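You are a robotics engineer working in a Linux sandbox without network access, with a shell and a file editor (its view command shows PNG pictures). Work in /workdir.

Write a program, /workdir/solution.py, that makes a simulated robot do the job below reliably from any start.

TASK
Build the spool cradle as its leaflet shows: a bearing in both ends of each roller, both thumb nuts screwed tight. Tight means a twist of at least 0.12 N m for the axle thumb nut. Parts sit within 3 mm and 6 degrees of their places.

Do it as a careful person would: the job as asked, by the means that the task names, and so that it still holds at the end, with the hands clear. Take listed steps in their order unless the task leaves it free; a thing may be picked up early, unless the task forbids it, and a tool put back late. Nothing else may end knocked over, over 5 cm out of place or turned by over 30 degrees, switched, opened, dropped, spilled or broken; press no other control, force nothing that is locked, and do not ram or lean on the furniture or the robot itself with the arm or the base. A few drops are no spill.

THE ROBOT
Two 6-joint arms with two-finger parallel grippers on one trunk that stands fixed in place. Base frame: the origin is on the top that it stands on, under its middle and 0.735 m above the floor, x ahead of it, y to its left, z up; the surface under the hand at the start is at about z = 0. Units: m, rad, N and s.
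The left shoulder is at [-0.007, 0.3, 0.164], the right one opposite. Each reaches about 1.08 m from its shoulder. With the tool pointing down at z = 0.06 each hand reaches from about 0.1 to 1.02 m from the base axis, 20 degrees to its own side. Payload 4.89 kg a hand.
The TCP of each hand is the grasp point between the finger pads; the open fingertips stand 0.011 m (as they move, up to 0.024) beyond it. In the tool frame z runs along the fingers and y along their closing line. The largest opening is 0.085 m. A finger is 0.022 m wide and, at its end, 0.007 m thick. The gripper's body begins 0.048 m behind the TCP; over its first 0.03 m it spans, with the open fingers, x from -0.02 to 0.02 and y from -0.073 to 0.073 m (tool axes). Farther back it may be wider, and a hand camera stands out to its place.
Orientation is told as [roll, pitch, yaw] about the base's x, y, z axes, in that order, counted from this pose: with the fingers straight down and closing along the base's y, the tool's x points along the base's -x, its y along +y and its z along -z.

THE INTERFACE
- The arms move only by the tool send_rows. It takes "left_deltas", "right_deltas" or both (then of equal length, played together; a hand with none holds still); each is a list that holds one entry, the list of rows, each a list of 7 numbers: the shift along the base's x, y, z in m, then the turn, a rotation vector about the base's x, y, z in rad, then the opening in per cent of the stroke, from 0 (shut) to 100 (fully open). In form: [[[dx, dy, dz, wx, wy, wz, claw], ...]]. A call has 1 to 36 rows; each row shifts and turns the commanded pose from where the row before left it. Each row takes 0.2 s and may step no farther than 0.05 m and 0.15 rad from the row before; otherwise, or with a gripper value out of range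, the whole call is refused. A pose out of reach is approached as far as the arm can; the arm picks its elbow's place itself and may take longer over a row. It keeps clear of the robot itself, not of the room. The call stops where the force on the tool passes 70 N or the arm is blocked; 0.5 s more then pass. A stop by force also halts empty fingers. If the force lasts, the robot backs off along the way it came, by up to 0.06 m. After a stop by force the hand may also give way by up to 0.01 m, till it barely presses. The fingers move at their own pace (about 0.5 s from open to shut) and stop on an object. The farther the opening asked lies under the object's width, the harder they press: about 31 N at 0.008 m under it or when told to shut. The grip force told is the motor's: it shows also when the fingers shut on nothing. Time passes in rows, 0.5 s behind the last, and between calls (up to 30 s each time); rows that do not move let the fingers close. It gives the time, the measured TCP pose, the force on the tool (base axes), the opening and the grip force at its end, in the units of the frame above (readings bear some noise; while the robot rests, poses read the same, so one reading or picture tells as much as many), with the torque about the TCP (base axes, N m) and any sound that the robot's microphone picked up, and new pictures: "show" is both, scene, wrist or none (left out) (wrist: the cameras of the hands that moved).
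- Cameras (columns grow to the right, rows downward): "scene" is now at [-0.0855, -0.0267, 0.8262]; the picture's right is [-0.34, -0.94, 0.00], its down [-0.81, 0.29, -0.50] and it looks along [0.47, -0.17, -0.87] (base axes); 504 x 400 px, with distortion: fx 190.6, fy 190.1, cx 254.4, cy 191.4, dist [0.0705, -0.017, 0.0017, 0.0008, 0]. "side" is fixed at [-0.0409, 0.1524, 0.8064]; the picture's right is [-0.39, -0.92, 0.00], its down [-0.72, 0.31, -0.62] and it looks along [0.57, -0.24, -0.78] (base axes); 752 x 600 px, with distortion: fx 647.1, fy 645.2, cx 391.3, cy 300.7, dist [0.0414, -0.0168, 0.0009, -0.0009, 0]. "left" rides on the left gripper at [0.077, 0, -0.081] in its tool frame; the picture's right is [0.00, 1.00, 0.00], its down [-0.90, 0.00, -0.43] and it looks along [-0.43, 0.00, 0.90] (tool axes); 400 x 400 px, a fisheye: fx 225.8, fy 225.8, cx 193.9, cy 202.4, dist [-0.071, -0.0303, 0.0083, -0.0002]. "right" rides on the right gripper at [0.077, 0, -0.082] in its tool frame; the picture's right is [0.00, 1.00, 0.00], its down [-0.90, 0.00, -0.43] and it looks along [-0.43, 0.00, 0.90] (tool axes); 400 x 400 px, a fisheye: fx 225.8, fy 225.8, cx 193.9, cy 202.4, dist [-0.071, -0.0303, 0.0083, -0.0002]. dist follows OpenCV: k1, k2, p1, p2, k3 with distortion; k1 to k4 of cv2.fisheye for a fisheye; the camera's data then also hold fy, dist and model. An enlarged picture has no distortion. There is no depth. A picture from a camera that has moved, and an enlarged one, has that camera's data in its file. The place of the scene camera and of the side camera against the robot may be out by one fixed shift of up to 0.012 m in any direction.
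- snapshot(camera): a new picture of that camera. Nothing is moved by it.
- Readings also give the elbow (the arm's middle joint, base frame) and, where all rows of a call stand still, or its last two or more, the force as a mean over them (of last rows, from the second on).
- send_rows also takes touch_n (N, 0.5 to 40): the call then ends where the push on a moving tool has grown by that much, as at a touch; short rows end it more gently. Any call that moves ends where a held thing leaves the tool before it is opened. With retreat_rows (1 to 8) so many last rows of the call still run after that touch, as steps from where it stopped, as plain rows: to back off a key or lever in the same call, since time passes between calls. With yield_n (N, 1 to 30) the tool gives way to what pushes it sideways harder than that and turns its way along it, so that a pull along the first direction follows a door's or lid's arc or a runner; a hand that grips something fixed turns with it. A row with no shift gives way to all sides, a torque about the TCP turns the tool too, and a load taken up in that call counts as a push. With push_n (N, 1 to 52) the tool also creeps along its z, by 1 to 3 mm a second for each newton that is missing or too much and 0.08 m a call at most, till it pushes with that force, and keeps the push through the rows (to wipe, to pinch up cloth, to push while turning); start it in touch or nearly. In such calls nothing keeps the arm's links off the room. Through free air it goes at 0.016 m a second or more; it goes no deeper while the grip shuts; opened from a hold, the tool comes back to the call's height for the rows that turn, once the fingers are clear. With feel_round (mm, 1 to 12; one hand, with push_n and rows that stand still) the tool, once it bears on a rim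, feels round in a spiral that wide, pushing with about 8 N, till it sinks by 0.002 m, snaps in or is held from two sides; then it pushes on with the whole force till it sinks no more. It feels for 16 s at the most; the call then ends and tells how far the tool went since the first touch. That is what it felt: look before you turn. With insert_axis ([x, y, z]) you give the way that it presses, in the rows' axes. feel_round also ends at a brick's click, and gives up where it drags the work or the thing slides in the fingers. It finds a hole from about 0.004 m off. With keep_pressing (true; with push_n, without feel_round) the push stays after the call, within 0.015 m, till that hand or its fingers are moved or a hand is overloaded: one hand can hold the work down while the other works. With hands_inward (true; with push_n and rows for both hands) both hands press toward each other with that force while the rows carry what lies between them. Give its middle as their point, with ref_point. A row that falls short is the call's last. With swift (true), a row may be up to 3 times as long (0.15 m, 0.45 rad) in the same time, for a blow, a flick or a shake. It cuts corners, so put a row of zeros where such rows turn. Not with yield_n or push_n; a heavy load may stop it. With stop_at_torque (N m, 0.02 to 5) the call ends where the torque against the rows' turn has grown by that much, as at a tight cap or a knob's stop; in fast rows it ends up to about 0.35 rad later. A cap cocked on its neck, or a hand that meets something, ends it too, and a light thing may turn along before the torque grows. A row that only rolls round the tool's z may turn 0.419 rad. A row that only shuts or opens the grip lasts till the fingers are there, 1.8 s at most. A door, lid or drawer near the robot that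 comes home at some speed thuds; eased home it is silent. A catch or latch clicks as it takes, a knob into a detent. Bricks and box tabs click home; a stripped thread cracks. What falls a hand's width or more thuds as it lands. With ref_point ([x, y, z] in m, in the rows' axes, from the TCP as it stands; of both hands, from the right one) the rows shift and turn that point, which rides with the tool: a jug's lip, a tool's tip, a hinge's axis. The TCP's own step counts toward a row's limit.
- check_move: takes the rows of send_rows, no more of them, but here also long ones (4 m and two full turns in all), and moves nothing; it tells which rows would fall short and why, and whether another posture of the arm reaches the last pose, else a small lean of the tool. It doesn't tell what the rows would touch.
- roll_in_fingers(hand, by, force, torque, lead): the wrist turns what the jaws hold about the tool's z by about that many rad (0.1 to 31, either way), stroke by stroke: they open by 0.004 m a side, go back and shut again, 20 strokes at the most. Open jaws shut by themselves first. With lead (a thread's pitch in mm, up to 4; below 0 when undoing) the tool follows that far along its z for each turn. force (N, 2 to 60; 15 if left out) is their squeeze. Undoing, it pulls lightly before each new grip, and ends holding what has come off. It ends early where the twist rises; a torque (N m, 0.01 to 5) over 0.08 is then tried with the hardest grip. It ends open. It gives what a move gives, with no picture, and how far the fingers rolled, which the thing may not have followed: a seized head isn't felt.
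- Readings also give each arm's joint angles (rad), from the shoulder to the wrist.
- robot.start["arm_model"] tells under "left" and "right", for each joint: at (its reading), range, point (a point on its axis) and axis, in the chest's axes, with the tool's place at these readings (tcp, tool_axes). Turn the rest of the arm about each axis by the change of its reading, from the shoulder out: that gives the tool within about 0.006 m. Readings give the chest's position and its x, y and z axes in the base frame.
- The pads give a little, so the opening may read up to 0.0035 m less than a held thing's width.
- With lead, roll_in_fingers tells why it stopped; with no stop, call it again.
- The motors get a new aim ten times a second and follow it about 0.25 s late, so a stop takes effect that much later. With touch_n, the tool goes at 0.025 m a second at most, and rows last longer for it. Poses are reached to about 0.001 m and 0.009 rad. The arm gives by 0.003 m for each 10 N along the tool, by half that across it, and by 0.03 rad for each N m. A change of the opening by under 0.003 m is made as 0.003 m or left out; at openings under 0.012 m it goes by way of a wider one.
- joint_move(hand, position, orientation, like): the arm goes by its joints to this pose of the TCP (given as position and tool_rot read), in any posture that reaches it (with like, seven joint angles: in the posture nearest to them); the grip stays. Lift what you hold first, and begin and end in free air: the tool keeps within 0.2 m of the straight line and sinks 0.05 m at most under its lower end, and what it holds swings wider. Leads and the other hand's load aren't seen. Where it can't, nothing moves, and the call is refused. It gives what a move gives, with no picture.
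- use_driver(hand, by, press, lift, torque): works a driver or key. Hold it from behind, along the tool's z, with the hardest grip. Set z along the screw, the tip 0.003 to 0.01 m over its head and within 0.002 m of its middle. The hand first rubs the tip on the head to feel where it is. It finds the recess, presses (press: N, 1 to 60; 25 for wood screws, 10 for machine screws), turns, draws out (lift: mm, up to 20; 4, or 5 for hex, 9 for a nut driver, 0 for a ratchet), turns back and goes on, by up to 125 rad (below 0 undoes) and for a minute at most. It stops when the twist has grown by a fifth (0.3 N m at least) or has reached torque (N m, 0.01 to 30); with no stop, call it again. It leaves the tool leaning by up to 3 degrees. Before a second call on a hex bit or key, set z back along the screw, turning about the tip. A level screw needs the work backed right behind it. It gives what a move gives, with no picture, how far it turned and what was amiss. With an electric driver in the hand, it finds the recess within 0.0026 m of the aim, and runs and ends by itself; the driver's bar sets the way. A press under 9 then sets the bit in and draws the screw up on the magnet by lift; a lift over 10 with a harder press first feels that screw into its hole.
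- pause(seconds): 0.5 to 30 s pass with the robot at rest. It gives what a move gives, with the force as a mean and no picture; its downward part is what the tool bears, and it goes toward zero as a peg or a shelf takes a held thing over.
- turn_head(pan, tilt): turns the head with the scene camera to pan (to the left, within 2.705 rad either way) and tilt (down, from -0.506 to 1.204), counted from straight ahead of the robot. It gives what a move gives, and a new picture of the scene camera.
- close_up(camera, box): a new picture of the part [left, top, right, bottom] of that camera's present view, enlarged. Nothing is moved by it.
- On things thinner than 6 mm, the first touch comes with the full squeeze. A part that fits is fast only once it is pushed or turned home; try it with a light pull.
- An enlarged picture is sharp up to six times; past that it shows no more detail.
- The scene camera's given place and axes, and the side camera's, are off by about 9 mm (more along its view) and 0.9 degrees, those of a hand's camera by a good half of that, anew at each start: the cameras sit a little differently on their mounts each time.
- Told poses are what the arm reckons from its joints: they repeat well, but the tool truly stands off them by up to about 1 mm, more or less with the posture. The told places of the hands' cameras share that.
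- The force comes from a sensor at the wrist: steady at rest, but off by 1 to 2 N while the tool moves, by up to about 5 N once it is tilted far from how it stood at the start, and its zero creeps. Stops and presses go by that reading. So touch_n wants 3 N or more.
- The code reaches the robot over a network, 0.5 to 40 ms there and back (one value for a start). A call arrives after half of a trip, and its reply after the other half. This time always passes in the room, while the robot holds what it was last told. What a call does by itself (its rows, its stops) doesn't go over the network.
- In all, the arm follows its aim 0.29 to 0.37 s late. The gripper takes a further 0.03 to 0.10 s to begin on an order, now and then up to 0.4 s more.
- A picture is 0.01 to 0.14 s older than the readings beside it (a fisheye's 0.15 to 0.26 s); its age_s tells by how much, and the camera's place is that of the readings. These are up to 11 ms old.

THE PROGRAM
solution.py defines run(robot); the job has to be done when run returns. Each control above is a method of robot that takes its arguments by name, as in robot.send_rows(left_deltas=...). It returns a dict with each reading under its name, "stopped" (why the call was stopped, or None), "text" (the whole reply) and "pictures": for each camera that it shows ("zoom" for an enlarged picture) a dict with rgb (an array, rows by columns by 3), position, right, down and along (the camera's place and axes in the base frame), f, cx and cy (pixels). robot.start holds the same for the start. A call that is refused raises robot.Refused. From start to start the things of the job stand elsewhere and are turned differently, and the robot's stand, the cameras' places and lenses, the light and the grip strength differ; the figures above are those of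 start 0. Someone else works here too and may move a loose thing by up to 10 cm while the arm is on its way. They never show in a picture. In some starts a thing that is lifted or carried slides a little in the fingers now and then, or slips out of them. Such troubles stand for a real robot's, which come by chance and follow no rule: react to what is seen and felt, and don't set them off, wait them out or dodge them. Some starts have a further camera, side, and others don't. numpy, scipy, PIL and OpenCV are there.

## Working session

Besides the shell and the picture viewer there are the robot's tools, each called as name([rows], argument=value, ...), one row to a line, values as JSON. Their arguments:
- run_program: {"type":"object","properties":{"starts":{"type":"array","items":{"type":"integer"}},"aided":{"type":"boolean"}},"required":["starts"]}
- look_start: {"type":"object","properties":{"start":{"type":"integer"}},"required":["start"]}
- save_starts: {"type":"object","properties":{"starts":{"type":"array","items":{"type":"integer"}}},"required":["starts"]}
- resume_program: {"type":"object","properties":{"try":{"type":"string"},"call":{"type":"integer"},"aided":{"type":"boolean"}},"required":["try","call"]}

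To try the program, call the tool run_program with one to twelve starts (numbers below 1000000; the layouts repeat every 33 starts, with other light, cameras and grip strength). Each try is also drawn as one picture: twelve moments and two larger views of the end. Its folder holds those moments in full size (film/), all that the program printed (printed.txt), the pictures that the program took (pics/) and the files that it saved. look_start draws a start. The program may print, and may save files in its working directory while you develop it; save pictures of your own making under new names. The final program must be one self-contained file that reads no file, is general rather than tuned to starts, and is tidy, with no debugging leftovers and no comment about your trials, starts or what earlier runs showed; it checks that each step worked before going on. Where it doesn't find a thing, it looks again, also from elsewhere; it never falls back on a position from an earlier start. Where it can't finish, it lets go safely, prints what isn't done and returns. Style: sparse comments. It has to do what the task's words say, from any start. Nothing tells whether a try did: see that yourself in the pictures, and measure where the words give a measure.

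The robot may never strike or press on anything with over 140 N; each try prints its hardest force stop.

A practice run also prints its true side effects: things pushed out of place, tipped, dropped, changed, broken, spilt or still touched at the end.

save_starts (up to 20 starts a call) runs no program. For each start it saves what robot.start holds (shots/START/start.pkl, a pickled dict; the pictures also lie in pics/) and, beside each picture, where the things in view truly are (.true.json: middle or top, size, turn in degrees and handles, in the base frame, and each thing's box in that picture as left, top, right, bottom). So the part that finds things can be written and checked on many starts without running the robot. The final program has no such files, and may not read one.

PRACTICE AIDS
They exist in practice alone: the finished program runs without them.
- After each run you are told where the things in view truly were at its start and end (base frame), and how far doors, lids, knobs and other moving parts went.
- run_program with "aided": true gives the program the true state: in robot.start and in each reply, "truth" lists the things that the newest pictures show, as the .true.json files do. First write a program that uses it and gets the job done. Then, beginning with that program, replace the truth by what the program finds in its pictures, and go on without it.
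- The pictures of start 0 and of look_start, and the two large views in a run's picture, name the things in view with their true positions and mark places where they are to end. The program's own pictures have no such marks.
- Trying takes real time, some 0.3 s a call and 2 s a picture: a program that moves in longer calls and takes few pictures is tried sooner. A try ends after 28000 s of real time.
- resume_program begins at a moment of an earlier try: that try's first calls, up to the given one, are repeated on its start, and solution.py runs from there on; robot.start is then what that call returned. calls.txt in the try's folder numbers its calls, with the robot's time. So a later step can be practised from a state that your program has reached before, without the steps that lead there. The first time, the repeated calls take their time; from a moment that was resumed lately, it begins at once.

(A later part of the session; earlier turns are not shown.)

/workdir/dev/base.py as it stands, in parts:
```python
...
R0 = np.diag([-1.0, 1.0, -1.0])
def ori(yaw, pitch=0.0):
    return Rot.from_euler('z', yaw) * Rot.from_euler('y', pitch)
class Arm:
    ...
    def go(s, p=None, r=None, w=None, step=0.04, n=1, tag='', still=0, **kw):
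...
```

```bash
cd /workdir; grep -v -E '^(right_|left_|chest|head|time:|stopped in|left joints)' runs/004_start0/printed.txt | cut -c1-420; ls runs/004_start0/pics/*.png
```

```text
 t 1.7 p [0.3497, -0.1002, 0.2497] cmd [ 0.35 -0.1   0.25] r [0.004, 0.0, 0.0] F [0.3, 0.1, -0.3] T [-0.03, 0.06, 0.01] open 0.0851 g 0.1 stop None
dict_keys(['stopped', 'text', 'time', 'left_position', 'left_tool_rot', 'left_ft_force', 'left_wrist_torque', 'left_opening', 'left_gripper_force', 'left_joint angles', 'left_elbow', 'right_position', 'right_tool_rot', 'right_ft_force', 'right_wrist_torque', 'right_opening', 'right_gripper_force', 'right_joint angles', 'right_elbow', "left joints allow a turn about the tool's z of", 'chest position', 'chest axes', 'h
 t 3.5 p [0.3497, -0.1967, 0.1701] cmd [ 0.35  -0.197  0.17 ] r [0.0, 0.0, 0.0] F [-0.3, 0.2, 0.6] T [-0.03, -0.02, -0.01] open 0.0851 g 0.1 stop None
[0.934, 0.483, 0.0, 1.419, 1.902, 1.571, 0.934]
194.03862027798147 161.69158376399207 100 {'position': array([ 0.2727, -0.1973,  0.252 ]), 'right': array([-0.0003,  1.    ,  0.0007]), 'down': array([ 0.9028, -0.0001,  0.4302]), 'along': array([ 0.4302,  0.0008, -0.9028]), 'f': 328.1, 'cx': 199.5, 'cy': 292.0, 'age_s': 0.204, 'rgb': (400, 400, 3)} 1.45 times; it has an f, cx and cy of its own dict_keys(['stopped', 'text', '1.45 times; it has an f, cx and cy of its 
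194.03862027798147 161.69158376399207 50 {'position': array([ 0.2727, -0.1973,  0.252 ]), 'right': array([-0.0003,  1.    ,  0.0007]), 'down': array([ 0.9028, -0.0001,  0.4302]), 'along': array([ 0.4302,  0.0007, -0.9028]), 'f': 822.5, 'cx': 199.6, 'cy': 363.7, 'age_s': 0.224, 'rgb': (400, 400, 3)} 3.64 times; it has an f, cx and cy of its own dict_keys(['stopped', 'text', '3.64 times; it has an f, cx and cy of its o
 t 5.9 p [0.3444, -0.2111, 0.1696] cmd [ 0.3439 -0.2113  0.17  ] r [0.0, 0.002, -0.797] F [-0.2, 0.5, -0.3] T [-0.07, -0.01, 0.0] open 0.0851 g 0.1 stop None
[0.953, 0.51, 0.0, 1.381, 1.888, 1.571, 0.155]
193.95264498793384 161.68266423710566 100 {'position': array([ 0.2903, -0.1566,  0.2516]), 'right': array([0.7154, 0.6987, 0.0006]), 'down': array([ 0.6312, -0.6467,  0.428 ]), 'along': array([ 0.2995, -0.3058, -0.9037]), 'f': 328.1, 'cx': 199.5, 'cy': 292.0, 'age_s': 0.201, 'rgb': (400, 400, 3)} 1.45 times; it has an f, cx and cy of its own dict_keys(['stopped', 'text', '1.45 times; it has an f, cx and cy of its own
193.95264498793384 161.68266423710566 50 {'position': array([ 0.2903, -0.1566,  0.2516]), 'right': array([0.7154, 0.6987, 0.0006]), 'down': array([ 0.6313, -0.6467,  0.428 ]), 'along': array([ 0.2996, -0.3058, -0.9037]), 'f': 822.5, 'cx': 199.6, 'cy': 363.7, 'age_s': 0.221, 'rgb': (400, 400, 3)} 3.64 times; it has an f, cx and cy of its own dict_keys(['stopped', 'text', '3.64 times; it has an f, cx and cy of its own'
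 t 8.2 p [0.3294, -0.2163, 0.1699] cmd [ 0.3294 -0.217   0.17  ] r [0.0, 0.002, -1.599] F [0.3, -0.4, 0.1] T [0.06, 0.06, -0.01] open 0.0851 g 0.0 stop None
[0.976, 0.506, 0.0, 1.384, 1.888, 1.571, -0.623]
194.29212835681372 161.43366288165836 100 {'position': array([ 0.3313, -0.1404,  0.2521]), 'right': array([ 0.9996, -0.0278, -0.0005]), 'down': array([-0.0248, -0.9033,  0.4284]), 'along': array([-0.0123, -0.4283, -0.9036]), 'f': 327.6, 'cx': 198.7, 'cy': 292.6, 'age_s': 0.212, 'rgb': (400, 400, 3)} 1.45 times; it has an f, cx and cy of its own dict_keys(['stopped', 'text', '1.45 times; it has an f, cx and cy of its 
194.29212835681372 161.43366288165836 50 {'position': array([ 0.3313, -0.1404,  0.2521]), 'right': array([ 0.9996, -0.0277, -0.0005]), 'down': array([-0.0248, -0.9033,  0.4284]), 'along': array([-0.0123, -0.4283, -0.9036]), 'f': 822.5, 'cx': 198.0, 'cy': 365.0, 'age_s': 0.209, 'rgb': (400, 400, 3)} 3.64 times; it has an f, cx and cy of its own dict_keys(['stopped', 'text', '3.64 times; it has an f, cx and cy of its o
 t 10.5 p [0.3151, -0.2103, 0.1703] cmd [ 0.3153 -0.2105  0.17  ] r [0.0, 0.0, -2.4] F [0.4, -0.1, -0.3] T [0.02, 0.05, -0.01] open 0.0851 g 0.0 stop None
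[0.988, 0.48, 0.0, 1.424, 1.906, 1.571, -1.41]
194.18098096286613 160.66050683868346 100 {'position': array([ 0.3712, -0.1588,  0.2519]), 'right': array([ 0.6767, -0.7363, -0.0001]), 'down': array([-0.6647, -0.6109,  0.43  ]), 'along': array([-0.3167, -0.2909, -0.9029]), 'f': 326.6, 'cx': 199.0, 'cy': 294.0, 'age_s': 0.2, 'rgb': (400, 400, 3)} 1.45 times; it has an f, cx and cy of its own dict_keys(['stopped', 'text', '1.45 times; it has an f, cx and cy of its ow
194.18098096286613 160.66050683868346 50 {'position': array([ 0.3712, -0.1588,  0.2519]), 'right': array([ 0.6767, -0.7362, -0.0001]), 'down': array([-0.6647, -0.6109,  0.43  ]), 'along': array([-0.3167, -0.2909, -0.9029]), 'f': 821.5, 'cx': 198.7, 'cy': 367.7, 'age_s': 0.22, 'rgb': (400, 400, 3)} 3.64 times; it has an f, cx and cy of its own dict_keys(['stopped', 'text', '3.64 times; it has an f, cx and cy of its ow
 t 12.3 p [0.3151, -0.2103, 0.1703] cmd [ 0.3153 -0.2105  0.17  ] r [0.0, 0.0, -2.398] F [0.4, 0.0, -0.4] T [0.01, 0.07, -0.01] open 0.0223 g 0.1 stop None
{'position': array([ 0.3712, -0.1589,  0.2519]), 'right': array([ 0.6768, -0.7361, -0.0001]), 'down': array([-0.6645, -0.611 ,  0.4301]), 'along': array([-0.3167, -0.291 , -0.9029]), 'f': 134.4, 'cx': 111.6, 'cy': 111.6, 'age_s': 0.213, 'rgb': (400, 400, 3)}
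 t 14.7 p [0.42, -0.0499, 0.1997] cmd [ 0.42 -0.05  0.2 ] r [0.0, 0.002, -1.201] F [-0.5, -0.8, -0.2] T [0.08, -0.06, -0.01] open 0.0223 g 0.0 stop None
 t 16.8 p [0.4197, -0.0746, 0.04] cmd [ 0.42  -0.075  0.04 ] r [0.002, 0.002, -1.201] F [0.0, -0.2, 0.1] T [0.02, 0.02, 0.01] open 0.0851 g 0.0 stop None
touch 0.085 t 20.7 p [0.4197, -0.0748, 0.0105] cmd [ 0.42  -0.075  0.   ] r [0.0, 0.002, -1.201] F [0.1, 0.0, 0.9] T [-0.01, 0.0, 0.01] open 0.0851 g 0.3 stop stopped in row 17 (left hand): the force on the tool changed by as much as was asked; the commanded pose now lies on the row's line, as far along as the tool got
 t 21.9 p [0.4203, -0.075, 0.0397] cmd [ 0.42  -0.075  0.04 ] r [0.0, 0.002, -1.201] F [-0.2, -0.6, -0.3] T [0.08, -0.01, -0.02] open 0.0704 g 0.1 stop None
touch 0.070 t 25.3 p [0.4199, -0.075, 0.0155] cmd [ 0.42  -0.075  0.   ] r [0.0, 0.002, -1.202] F [-0.2, 0.2, 1.4] T [-0.02, -0.01, -0.02] open 0.0704 g 0.2 stop stopped in row 14 (left hand): the force on the tool changed by as much as was asked; the commanded pose now lies on the row's line, as far along as the tool got
 t 26.5 p [0.4198, -0.0747, 0.04] cmd [ 0.42  -0.075  0.04 ] r [0.0, 0.002, -1.202] F [0.2, -0.3, -0.7] T [0.05, 0.04, 0.0] open 0.0564 g 0.0 stop None
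touch 0.056 t 29.6 p [0.4197, -0.0749, 0.019] cmd [ 0.42  -0.075  0.   ] r [0.0, 0.002, -1.202] F [0.0, -0.5, 0.8] T [0.05, -0.01, 0.0] open 0.0564 g 0.5 stop stopped in row 13 (left hand): the force on the tool changed by as much as was asked; the commanded pose now lies on the row's line, as far along as the tool got
 t 30.8 p [0.4201, -0.075, 0.0405] cmd [ 0.42  -0.075  0.04 ] r [0.0, 0.002, -1.202] F [-0.1, -0.2, -0.5] T [0.01, -0.01, -0.01] open 0.0384 g 0.1 stop None
touch 0.038 t 33.6 p [0.4202, -0.0752, 0.0223] cmd [ 0.42  -0.075  0.   ] r [0.0, 0.002, -1.202] F [-0.4, -0.5, 0.7] T [0.06, -0.03, 0.02] open 0.0384 g 0.1 stop stopped in row 11 (left hand): the force on the tool changed by as much as was asked; the commanded pose now lies on the row's line, as far along as the tool got
 t 34.8 p [0.42, -0.075, 0.0395] cmd [ 0.42  -0.075  0.04 ] r [0.0, 0.002, -1.202] F [-0.5, 0.1, -0.2] T [-0.03, -0.07, -0.02] open 0.0292 g 0.1 stop None
touch 0.029 t 37.5 p [0.4204, -0.0753, 0.0233] cmd [ 0.42  -0.075  0.   ] r [0.0, 0.002, -1.202] F [-0.1, 0.1, 0.5] T [-0.01, 0.01, 0.01] open 0.0292 g 0.2 stop stopped in row 11 (left hand): the force on the tool changed by as much as was asked; the commanded pose now lies on the row's line, as far along as the tool got
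 t 38.7 p [0.4188, -0.0748, 0.0398] cmd [ 0.42  -0.075  0.04 ] r [0.0, 0.002, -1.202] F [-0.2, -0.3, -0.2] T [0.04, -0.03, -0.02] open 0.0223 g 0.0 stop None
touch 0.022 t 41.3 p [0.4196, -0.075, 0.0235] cmd [ 0.42  -0.075  0.   ] r [0.0, 0.002, -1.202] F [-0.5, -0.4, 0.7] T [0.04, -0.05, 0.0] open 0.0223 g 0.0 stop stopped in row 10 (left hand): the force on the tool changed by as much as was asked; the commanded pose now lies on the row's line, as far along as the tool got
 t 42.5 p [0.4197, -0.0744, 0.0404] cmd [ 0.42  -0.075  0.04 ] r [0.0, 0.002, -1.201] F [-0.1, 0.1, -0.5] T [-0.02, 0.0, -0.02] open 0.0124 g 0.1 stop None
touch 0.012 t 45.1 p [0.42, -0.0745, 0.0237] cmd [ 0.42  -0.075  0.   ] r [0.0, 0.002, -1.202] F [0.0, 0.2, 0.6] T [-0.05, -0.01, 0.01] open 0.0124 g 0.0 stop stopped in row 10 (left hand): the force on the tool changed by as much as was asked; the commanded pose now lies on the row's line, as far along as the tool got
 t 46.3 p [0.4199, -0.0749, 0.0404] cmd [ 0.42  -0.075  0.04 ] r [-0.002, 0.002, -1.201] F [-0.6, -0.5, -0.7] T [0.05, -0.09, -0.01] open 0.0 g 23.5 stop None
touch 0.000 t 49.0 p [0.42, -0.0744, 0.0234] cmd [ 0.42  -0.075  0.   ] r [-0.002, 0.001, -1.203] F [-0.2, 0.2, 0.5] T [-0.05, -0.01, 0.0] open 0.0 g 23.4 stop stopped in row 11 (left hand): the force on the tool changed by as much as was asked; the commanded pose now lies on the row's line, as far along as the tool got
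 t 49.8 p [0.4196, -0.0755, 0.0401] cmd [ 0.42  -0.075  0.04 ] r [-0.002, 0.001, -1.203] F [-0.5, -0.2, -0.2] T [0.04, -0.05, -0.03] open 0.0221 g 0.1 stop None
runs/004_start0/pics/000_left.png
runs/004_start0/pics/000_right.png
runs/004_start0/pics/000_scene.png
runs/004_start0/pics/000_side.png
runs/004_start0/pics/001_left.png
runs/004_start0/pics/002_left.png
runs/004_start0/pics/003_zoom.png
runs/004_start0/pics/004_zoom.png
runs/004_start0/pics/005_zoom.png
runs/004_start0/pics/006_left.png
runs/004_start0/pics/008_zoom.png
runs/004_start0/pics/009_zoom.png
runs/004_start0/pics/010_zoom.png
runs/004_start0/pics/011_left.png
runs/004_start0/pics/012_zoom.png
runs/004_start0/pics/013_zoom.png
runs/004_start0/pics/014_zoom.png
runs/004_start0/pics/015_left.png
runs/004_start0/pics/016_zoom.png
runs/004_start0/pics/017_zoom.png
runs/004_start0/pics/018_zoom.png
runs/004_start0/pics/019_left.png
runs/004_start0/pics/021_zoom.png
runs/004_start0/pics/044_left.png
runs/004_start0/pics/044_scene.png
runs/004_start0/pics/045_zoom.png
```

```bash
cd /workdir; cat > dev/tile.py <<'EOF'
import sys,cv2,numpy as np
def tile(ims,cols,size=None):
    if size is None: size=(max(i.shape[1] for i in ims),max(i.shape[0] for i in ims))
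    out=[]
    for i in ims:
        s=min(size[0]/i.shape[1],size[1]/i.shape[0])
        j=cv2.resize(i,None,fx=s,fy=s,interpolation=cv2.INTER_AREA if s<1 else cv2.INTER_CUBIC)[:size[1],:size[0]]
        c=np.zeros((size[1],size[0],3),np.uint8); c[:j.shape[0],:j.shape[1]]=j; out.append(c)
    while len(out)%cols: out.append(np.zeros_like(out[0]))
    return np.vstack([np.hstack(out[k:k+cols]) for k in range(0,len(out),cols)])
if __name__=='__main__':
    cols=int(sys.argv[1]); w=int(sys.argv[2]); ims=[]
    for f in sys.argv[3:]:
        i=cv2.imread(f); cv2.putText(i,f.split('/')[-1][:-4],(3,13),0,0.45,(0,255,255),1); ims.append(i)
    cv2.imwrite('/tmp/t.png',tile(ims,cols,(w,w)))
EOF
cd runs/004_start0/pics; python3 ../../../dev/tile.py 4 400 002_left.png 003_zoom.png 004_zoom.png 005_zoom.png 011_left.png 012_zoom.png 013_zoom.png 014_zoom.png 019_left.png 021_zoom.png 044_left.png 045_zoom.png
```

```text
(no output)
```

View /tmp/t.png

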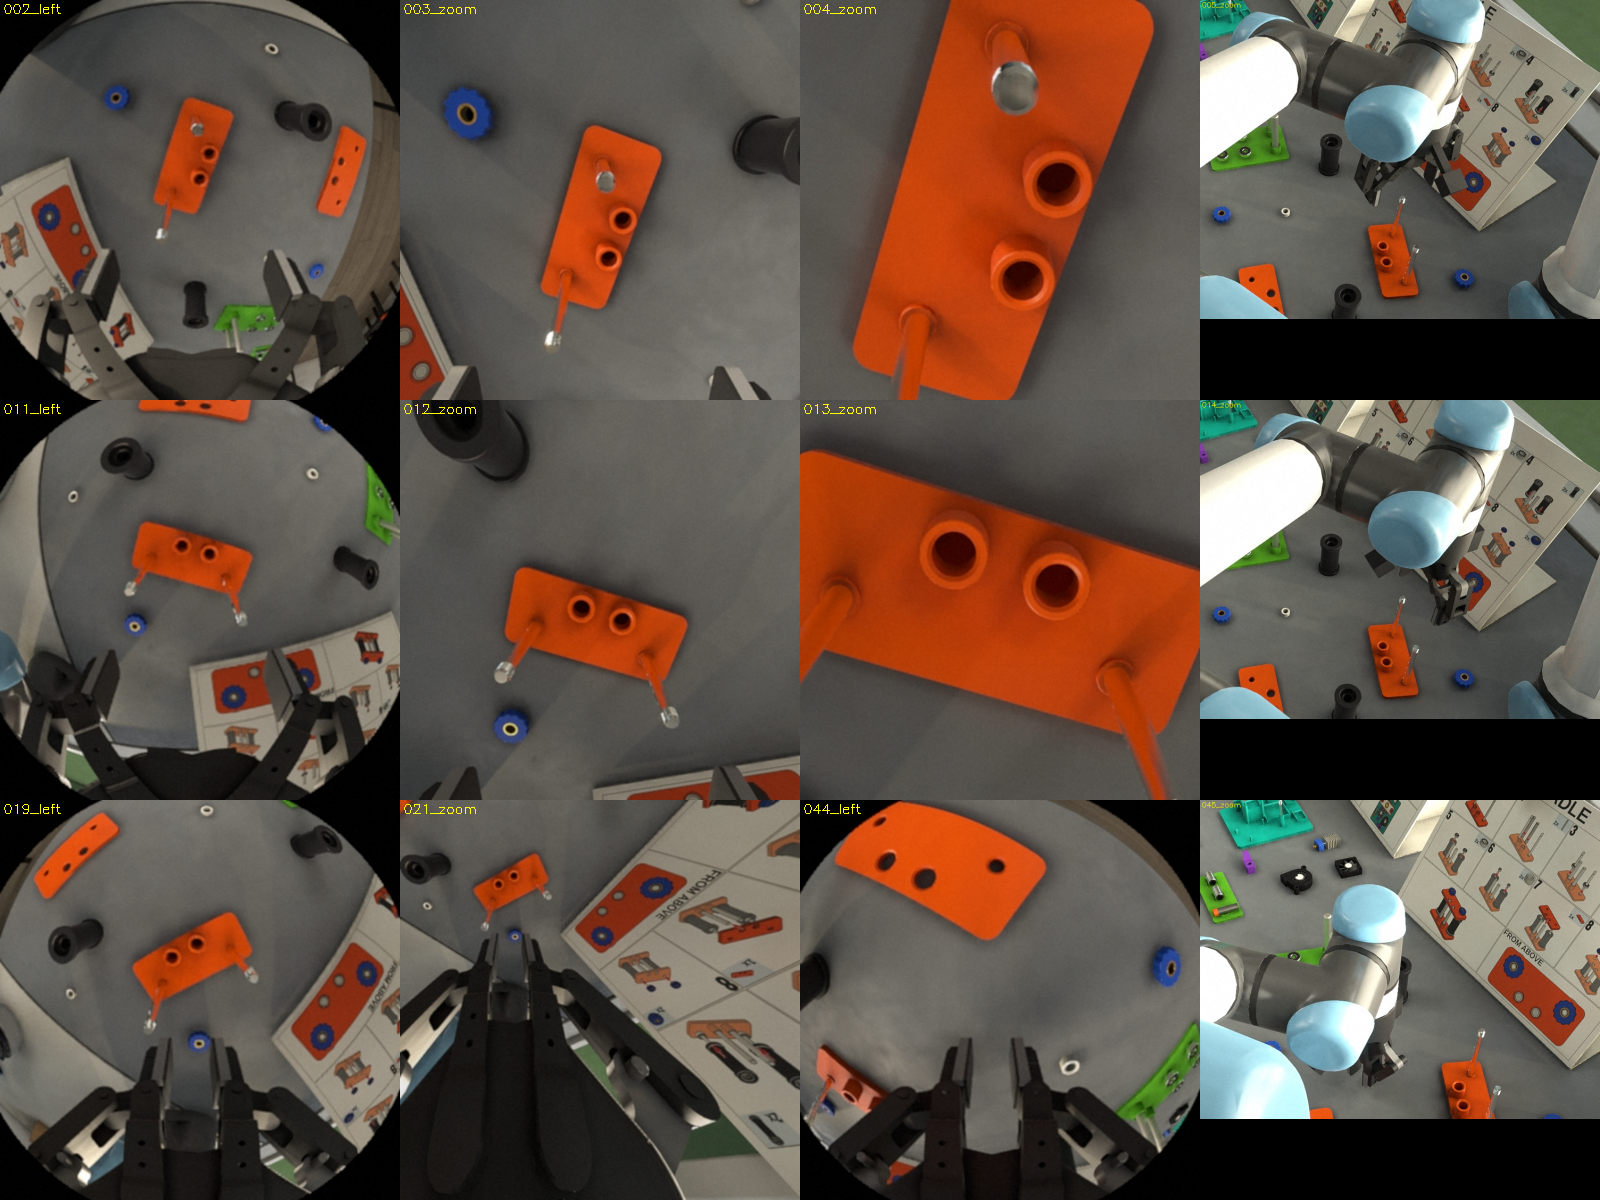

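```bash
cd /workdir; cat >> dev/base.py <<'EOF'
def proj(pic, X):
    d = np.atleast_2d(X) - pic['position']
    x, y, z = d @ pic['right'], d @ pic['down'], d @ pic['along']
    if pic.get('model') != 'fisheye':
        return np.c_[pic['cx']+pic['f']*x/z, pic['cy']+pic['f']*y/z]
    r = np.hypot(x, y); th = np.arctan2(r, z); k = pic['dist']
    td = th*(1+k[0]*th**2+k[1]*th**4+k[2]*th**6+k[3]*th**8)
    return np.c_[pic['cx']+pic['f']*td*x/r, pic['cy']+pic['f']*td*y/r]
def zoom(robot, cam, pic, X, rad):
    X = np.array(X, float)
    pts = X + rad*np.array([pic['right'], -pic['right'], pic['down'], -pic['down']])
    uv = proj(pic, pts); c = proj(pic, X)[0]; h = np.abs(uv-c).max()
    H, W = pic['rgb'].shape[:2]
    box = [max(0,c[0]-h), max(0,c[1]-h), min(W,c[0]+h), min(H,c[1]+h)]
    return robot.close_up(camera=cam, box=[float(b) for b in box])['pictures']['zoom']
EOF
cat > dev/e2.py <<'EOF'
def run(robot):
    L = Arm(robot, 'left')
    D = []
    def views(name, c, rad, zs, yaws, off=0.05):
        for yaw in yaws:
            r = L.go(np.array([c[0], c[1], zs])+ori(yaw).apply([off,0,0]), ori(yaw), still=3, show='wrist')
            pic = r['pictures']['left']
            D.append((name, zoom(robot, 'left', pic, c, rad), L.pos, r['left_tool_rot']))
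    L.go([0.4, -0.0, 0.25], ori(0))
    views('cheek', [0.339,0.022,0.008], 0.075, 0.15, (0.8, 0, -0.8, -1.6, -2.4, -3.2))
    views('cheek', [0.339,0.022,0.008], 0.075, 0.14, (-3.2, -1.6, 0), off=-0.03)
    views('frame', [0.33,-0.197,0.02], 0.085, 0.17, (0.8, 0, -0.8, -1.6, -2.4, -3.2), off=0.03)
    views('roller', [0.272,-0.082,0.06], 0.03, 0.15, (-2.4,-0.8), off=0.05)
    views('roller', [0.272,-0.082,0.04], 0.05, 0.15, (0,), off=-0.04)
    views('spacer', [0.483,-0.078,0.004], 0.02, 0.12, (0,-1.6), off=0.0)
    views('nut', [0.517,0.023,0.01], 0.025, 0.12, (-1.6,0), off=0.0)
    L.go([0.55, -0.0, 0.16])
    views('bearing', [0.637,-0.021,0.018], 0.025, 0.135, (0,-1.6), off=0.03)
    views('bar', [0.618,-0.117,0.09], 0.025, 0.15, (-1.6,0), off=0.03)
    views('rack', [0.648,-0.073,0.03], 0.1, 0.17, (0,-0.8,-1.6,-2.4), off=0.03)
    views('axle', [0.367,-0.218,0.105], 0.025, 0.15, (-1.6,0), off=0.0)
    L.go([0.4, 0.05, 0.3], ori(0))
    side = robot.start['pictures']['side']
    G = []
    ax = side['along']; ax = np.array([0.40, 0.0, 0.35]) - side['position']; ax /= np.linalg.norm(ax)
    z = -np.cross(ax, np.cross([0,0,1.0], ax)); z /= np.linalg.norm(z)
    for roll in (0, -1.5708):
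        x = ax; y = np.cross(z, x)
        Rt = np.c_[-x, -y, z] if (-x)[0] < 0 else np.c_[x, y, z]
        Rt = Rt @ Rot.from_euler('z', roll).as_matrix()
        r = Rot.from_matrix(Rt @ R0)
        for w in (0.085, 0.04, 0.022):
            rr = L.go([0.36, 0.0, 0.30], r, w=w, still=3)
            G.append((w, zoom(robot, 'side', side, L.pos - 0.07*z, 0.13), L.pos, rr['left_tool_rot']))
    pickle.dump((D, G), open('geo.pkl', 'wb'))
EOF
cat dev/base.py dev/e2.py > solution.py
```

```text
(no output)
```

run_program(starts=[0])

```text
start 0: the program ran to its end; ended at 104 s after 79 calls; force stops 0; side effects: none; picture: runs/005_start0/film.png
truly, at the start (base frame, m): cradle frame middle [0.33, -0.197, 0.055], turned 162.0 degrees; sealed roller bearing middle [0.678, -0.029, 0.015], turned 169.0 degrees; sealed roller bearing middle [0.637, -0.021, 0.015], turned 169.0 degrees; sealed roller bearing middle [0.67, -0.07, 0.015], turned 169.0 degrees; sealed roller bearing middle [0.629, -0.062, 0.015], turned 169.0 degrees; flanged roller middle [0.272, -0.082, 0.036], turned -114.0 degrees; axle spacer middle [0.483, -0.078, 0.004], turned 151.0 degrees; brace bar middle [0.659, -0.125, 0.051], turned 169.0 degrees; flanged roller middle [0.544, -0.19, 0.036], turned 123.0 degrees; axle spacer middle [0.187, -0.104, 0.004], turned 37.0 degrees; brace bar middle [0.618, -0.117, 0.051], turned 169.0 degrees; cradle cheek middle [0.339, 0.022, 0.004], turned -13.0 degrees; axle thumb nut middle [0.517, 0.023, 0.007], turned -107.0 degrees; axle thumb nut middle [0.255, -0.28, 0.007], turned 3.0 degrees; spool cradle leaflet middle [0.546, -0.414, 0.133], turned -170.0 degrees; bearing rack middle [0.648, -0.073, 0.011], turned 169.0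 degrees
truly, at the end (base frame, m): cradle frame middle [0.33, -0.197, 0.055], turned 162.0 degrees; sealed roller bearing middle [0.678, -0.029, 0.015], turned 169.0 degrees; sealed roller bearing middle [0.637, -0.021, 0.015], turned 169.0 degrees; sealed roller bearing middle [0.67, -0.07, 0.015], turned 169.0 degrees; sealed roller bearing middle [0.629, -0.062, 0.015], turned 169.0 degrees; flanged roller middle [0.272, -0.082, 0.036], turned -114.0 degrees; axle spacer middle [0.483, -0.078, 0.004], turned 151.0 degrees; brace bar middle [0.659, -0.125, 0.051], turned 169.0 degrees; flanged roller middle [0.544, -0.19, 0.036], turned 123.0 degrees; axle spacer middle [0.187, -0.104, 0.004], turned 37.0 degrees; brace bar middle [0.618, -0.117, 0.051], turned 169.0 degrees; cradle cheek middle [0.339, 0.022, 0.004], turned -13.0 degrees; axle thumb nut middle [0.517, 0.023, 0.007], turned -107.0 degrees; axle thumb nut middle [0.255, -0.28, 0.007], turned 3.0 degrees; spool cradle leaflet middle [0.546, -0.414, 0.133], turned -170.0 degrees; square fan middle [0.85, -0.245, 0.005], turned 175.0 degrees
 open 0.0851 g 0.1 stop None
 t 67.6 p [0.6366, -0.0524, 0.1351] cmd [ 0.6361 -0.051   0.135 ] r [0.002, 0.002, -1.598] F [0.2, 0.3, 0.0] T [-0.04, 0.04, -0.02] open 0.0851 g 0.0 stop None
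 t 69.5 p [0.617, -0.1486, 0.1503] cmd [ 0.6171 -0.147   0.15  ] r [0.002, 0.002, -1.598] F [0.2, 0.7, 0.4] T [-0.11, 0.03, -0.01] open 0.0851 g 0.0 stop None
 t 73.2 p [0.6487, -0.1192, 0.1499] cmd [ 0.648 -0.117  0.15 ] r [0.003, 0.002, 0.0] F [-0.5, -0.1, 0.3] T [0.0, -0.05, -0.01] open 0.0851 g 0.2 stop None
 t 74.8 p [0.6789, -0.0747, 0.1702] cmd [ 0.678 -0.073  0.17 ] r [0.003, 0.002, 0.0] F [-0.1, -0.7, 0.1] T [0.11, -0.01, 0.0] open 0.0851 g 0.0 stop None
 t 77.3 p [0.6701, -0.0965, 0.1702] cmd [ 0.6689 -0.0945  0.17  ] r [0.002, 0.002, -0.799] F [0.1, -0.3, 0.2] T [0.03, 0.02, 0.0] open 0.0851 g 0.1 stop None
 t 79.8 p [0.6484, -0.1049, 0.1704] cmd [ 0.6471 -0.103   0.17  ] r [0.0, 0.002, -1.602] F [-0.1, 0.1, -0.1] T [0.0, 0.01, -0.02] open 0.0851 g 0.0 stop None
 t 82.2 p [0.6275, -0.0952, 0.1707] cmd [ 0.6259 -0.0933  0.17  ] r [0.002, 0.0, -2.4] F [0.3, -0.6, 0.2] T [0.07, 0.06, -0.01] open 0.0851 g 0.1 stop None
 t 85.1 p [0.3684, -0.2198, 0.1501] cmd [ 0.367 -0.218  0.15 ] r [0.0, -0.005, -1.599] F [0.1, -0.2, 0.2] T [0.03, 0.05, -0.03] open 0.0851 g 0.1 stop None
 t 88.8 p [0.3685, -0.2198, 0.1502] cmd [ 0.367 -0.218  0.15 ] r [0.0, 0.0, -0.004] F [-0.3, -0.3, -0.2] T [0.06, -0.05, 0.0] open 0.0851 g 0.0 stop None
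 t 91.1 p [0.4007, 0.0481, 0.3008] cmd [0.4  0.05 0.3 ] r [-0.003, 0.0, -0.003] F [-0.1, -0.6, -0.5] T [0.07, 0.0, -0.01] open 0.0851 g 0.1 stop None
 t 93.5 p [0.3603, -0.0014, 0.3012] cmd [0.36 0.   0.3 ] r [0.004, 0.772, -0.327] F [0.5, -1.5, 1.4] T [0.05, -0.05, -0.19] open 0.0851 g 0.1 stop None
 t 95.2 p [0.3603, -0.0014, 0.3011] cmd [0.36 0.   0.3 ] r [0.004, 0.772, -0.327] F [0.4, -1.3, 1.7] T [0.01, -0.09, -0.18] open 0.0405 g 0.2 stop None
 t 96.9 p [0.3603, -0.0014, 0.3011] cmd [0.36 0.   0.3 ] r [0.004, 0.772, -0.327] F [0.6, -1.5, 1.6] T [0.04, -0.07, -0.17] open 0.0223 g 0.1 stop None
 t 100.5 p [0.3604, -0.0015, 0.3007] cmd [0.36 0.   0.3 ] r [0.773, 0.002, 1.236] F [-0.1, -1.7, 1.6] T [0.06, -0.15, -0.21] open 0.0851 g 0.0 stop None
 t 102.4 p [0.3604, -0.0015, 0.3007] cmd [0.36 0.   0.3 ] r [0.773, 0.002, 1.236] F [0.0, -1.6, 1.6] T [0.05, -0.14, -0.21] open 0.04 g 0.1 stop None
 t 104.1 p [0.3604, -0.0015, 0.3007] cmd [0.36 0.   0.3 ] r [0.773, 0.002, 1.236] F [0.2, -1.6, 1.6] T [0.05, -0.13, -0.21] open 0.0223 g 0.0 stop None
```

```bash
cd /workdir; cut -c1-100 runs/005_start0/printed.txt | head -32; find . -name geo.pkl; cat > /tmp/v.py <<'EOF'
import pickle,sys,cv2,numpy as np
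sys.path.insert(0,'/workdir/dev')
from tile import tile
import glob
D,G=pickle.load(open(glob.glob('/workdir/runs/005_start0/**/geo.pkl',recursive=True)[0],'rb'))
ims=[d[1]['rgb'][...,::-1].copy() for d in D]
print(len(ims))
cv2.imwrite('/tmp/a.png',tile([ims[i] for i in [0,2,7,9,11,15,16,17,18,19,20,21,22,23,24,25,26,27,30,31]],4,(400,400)))
ims=[]
for w,p,pos,rot in G:
    im=p['rgb'][...,::-1].copy()
    from scipy.spatial.transform import Rotation as Rot
    R=Rot.from_euler('xyz',rot).as_matrix()@np.diag([-1,1,-1])
    def pr(X):
        d=X-p['position']; return (int(p['cx']+p['f']*(d@p['right'])/(d@p['along'])),int(p['cy']+p['f']*(d@p['down'])/(d@p['along'])))
    a=0 if abs(R[:,0]@p['along'])<0.5 else 1
    for i in range(-6,7):
        for j in range(-10,3):
            cv2.circle(im,pr(pos+R[:,a]*i*0.02+R[:,2]*j*0.02),2 if i and j else 3,(0,255,255) if i and j else (0,0,255),-1)
    ims.append(im[:,70:680])
cv2.imwrite('/tmp/b.png',tile(ims,3,(600,600)))
EOF
python3 /tmp/v.py
```

```text
 t 1.4 p [0.4001, -0.0006, 0.2506] cmd [ 0.4  -0.    0.25] r [0.0, 0.0, 0.0] F [0.1, -0.1, 0.2] T [0
 t 3.9 p [0.3738, 0.0574, 0.1505] cmd [0.3738 0.0579 0.15  ] r [0.0, -0.002, 0.798] F [0.0, -0.4, 0.
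 t 6.3 p [0.3886, 0.0216, 0.1502] cmd [0.389 0.022 0.15 ] r [-0.003, 0.002, 0.004] F [-0.2, 0.4, 0.0
 t 8.8 p [0.3746, -0.0141, 0.1501] cmd [ 0.3738 -0.0139  0.15  ] r [0.0, 0.004, -0.796] F [0.3, 0.4,
 t 11.3 p [0.3381, -0.0289, 0.1496] cmd [ 0.3375 -0.028   0.15  ] r [-0.002, -0.002, -1.6] F [0.6, -
 t 13.8 p [0.3031, -0.0126, 0.1499] cmd [ 0.3021 -0.0118  0.15  ] r [0.001, -0.005, -2.395] F [0.3, 
 t 16.2 p [0.2891, 0.0235, 0.1499] cmd [0.2891 0.0249 0.15  ] r [0.0, 0.0, 3.082] F [0.0, -0.6, 0.0]
 t 18.1 p [0.3688, 0.019, 0.1399] cmd [0.3689 0.0202 0.14  ] r [0.0, 0.0, 3.082] F [-0.7, 0.0, -0.3]
 t 21.8 p [0.3401, 0.0504, 0.1399] cmd [0.3399 0.052  0.14  ] r [0.002, -0.002, -1.603] F [0.3, -0.4
 t 25.5 p [0.3091, 0.0206, 0.1405] cmd [0.309 0.022 0.14 ] r [-0.002, -0.003, 0.003] F [0.0, 0.1, 0.
 t 27.9 p [0.3507, -0.177, 0.1697] cmd [ 0.3509 -0.1755  0.17  ] r [0.001, 0.0, 0.799] F [-0.1, -0.1
 t 30.4 p [0.3602, -0.1988, 0.17] cmd [ 0.36  -0.197  0.17 ] r [0.002, 0.002, 0.0] F [-0.5, 0.3, -0.
 t 32.9 p [0.3514, -0.22, 0.1699] cmd [ 0.3509 -0.2185  0.17  ] r [0.002, 0.002, -0.796] F [-0.2, 0.
 t 35.4 p [0.3297, -0.2286, 0.1697] cmd [ 0.3291 -0.227   0.17  ] r [0.002, 0.002, -1.599] F [0.3, -
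 t 37.8 p [0.3085, -0.2197, 0.1698] cmd [ 0.3079 -0.2173  0.17  ] r [0.002, 0.0, -2.398] F [0.5, -0.
 t 40.3 p [0.3011, -0.1969, 0.1703] cmd [ 0.3001 -0.1952  0.17  ] r [0.003, -0.002, 3.08] F [0.2, -0
 t 42.8 p [0.2355, -0.1174, 0.1497] cmd [ 0.2351 -0.1158  0.15  ] r [-0.002, 0.001, -2.403] F [-0.2,
 t 46.4 p [0.3077, -0.1197, 0.1502] cmd [ 0.3068 -0.1179  0.15  ] r [-0.002, 0.0, -0.803] F [-0.7, -
 t 48.9 p [0.2327, -0.0838, 0.1499] cmd [ 0.232 -0.082  0.15 ] r [-0.002, 0.0, -0.002] F [0.3, 0.0, 
 t 51.6 p [0.4841, -0.0797, 0.1204] cmd [ 0.483 -0.078  0.12 ] r [-0.002, 0.002, -0.002] F [-0.5, -0
 t 55.3 p [0.4841, -0.0798, 0.1202] cmd [ 0.483 -0.078  0.12 ] r [-0.002, -0.003, -1.595] F [-0.9, 0
 t 57.1 p [0.5175, 0.0214, 0.1204] cmd [0.517 0.023 0.12 ] r [0.0, 0.0, -1.604] F [0.0, -0.7, -0.1] 
 t 60.8 p [0.5182, 0.0211, 0.1197] cmd [0.517 0.023 0.12 ] r [0.004, 0.0, -0.003] F [-0.4, 0.0, -0.3
 t 61.9 p [0.5515, -0.0022, 0.1603] cmd [ 0.55 -0.    0.16] r [0.005, 0.002, -0.003] F [0.3, 0.1, -0
 t 63.9 p [0.6678, -0.0231, 0.1354] cmd [ 0.667 -0.021  0.135] r [0.004, 0.0, -0.003] F [-0.5, -0.4,
 t 67.6 p [0.6366, -0.0524, 0.1351] cmd [ 0.6361 -0.051   0.135 ] r [0.002, 0.002, -1.598] F [0.2, 0
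 t 69.5 p [0.617, -0.1486, 0.1503] cmd [ 0.6171 -0.147   0.15  ] r [0.002, 0.002, -1.598] F [0.2, 0.
 t 73.2 p [0.6487, -0.1192, 0.1499] cmd [ 0.648 -0.117  0.15 ] r [0.003, 0.002, 0.0] F [-0.5, -0.1, 
 t 74.8 p [0.6789, -0.0747, 0.1702] cmd [ 0.678 -0.073  0.17 ] r [0.003, 0.002, 0.0] F [-0.1, -0.7, 
 t 77.3 p [0.6701, -0.0965, 0.1702] cmd [ 0.6689 -0.0945  0.17  ] r [0.002, 0.002, -0.799] F [0.1, -
 t 79.8 p [0.6484, -0.1049, 0.1704] cmd [ 0.6471 -0.103   0.17  ] r [0.0, 0.002, -1.602] F [-0.1, 0.
 t 82.2 p [0.6275, -0.0952, 0.1707] cmd [ 0.6259 -0.0933  0.17  ] r [0.002, 0.0, -2.4] F [0.3, -0.6,
./runs/005_start0/geo.pkl
32
```

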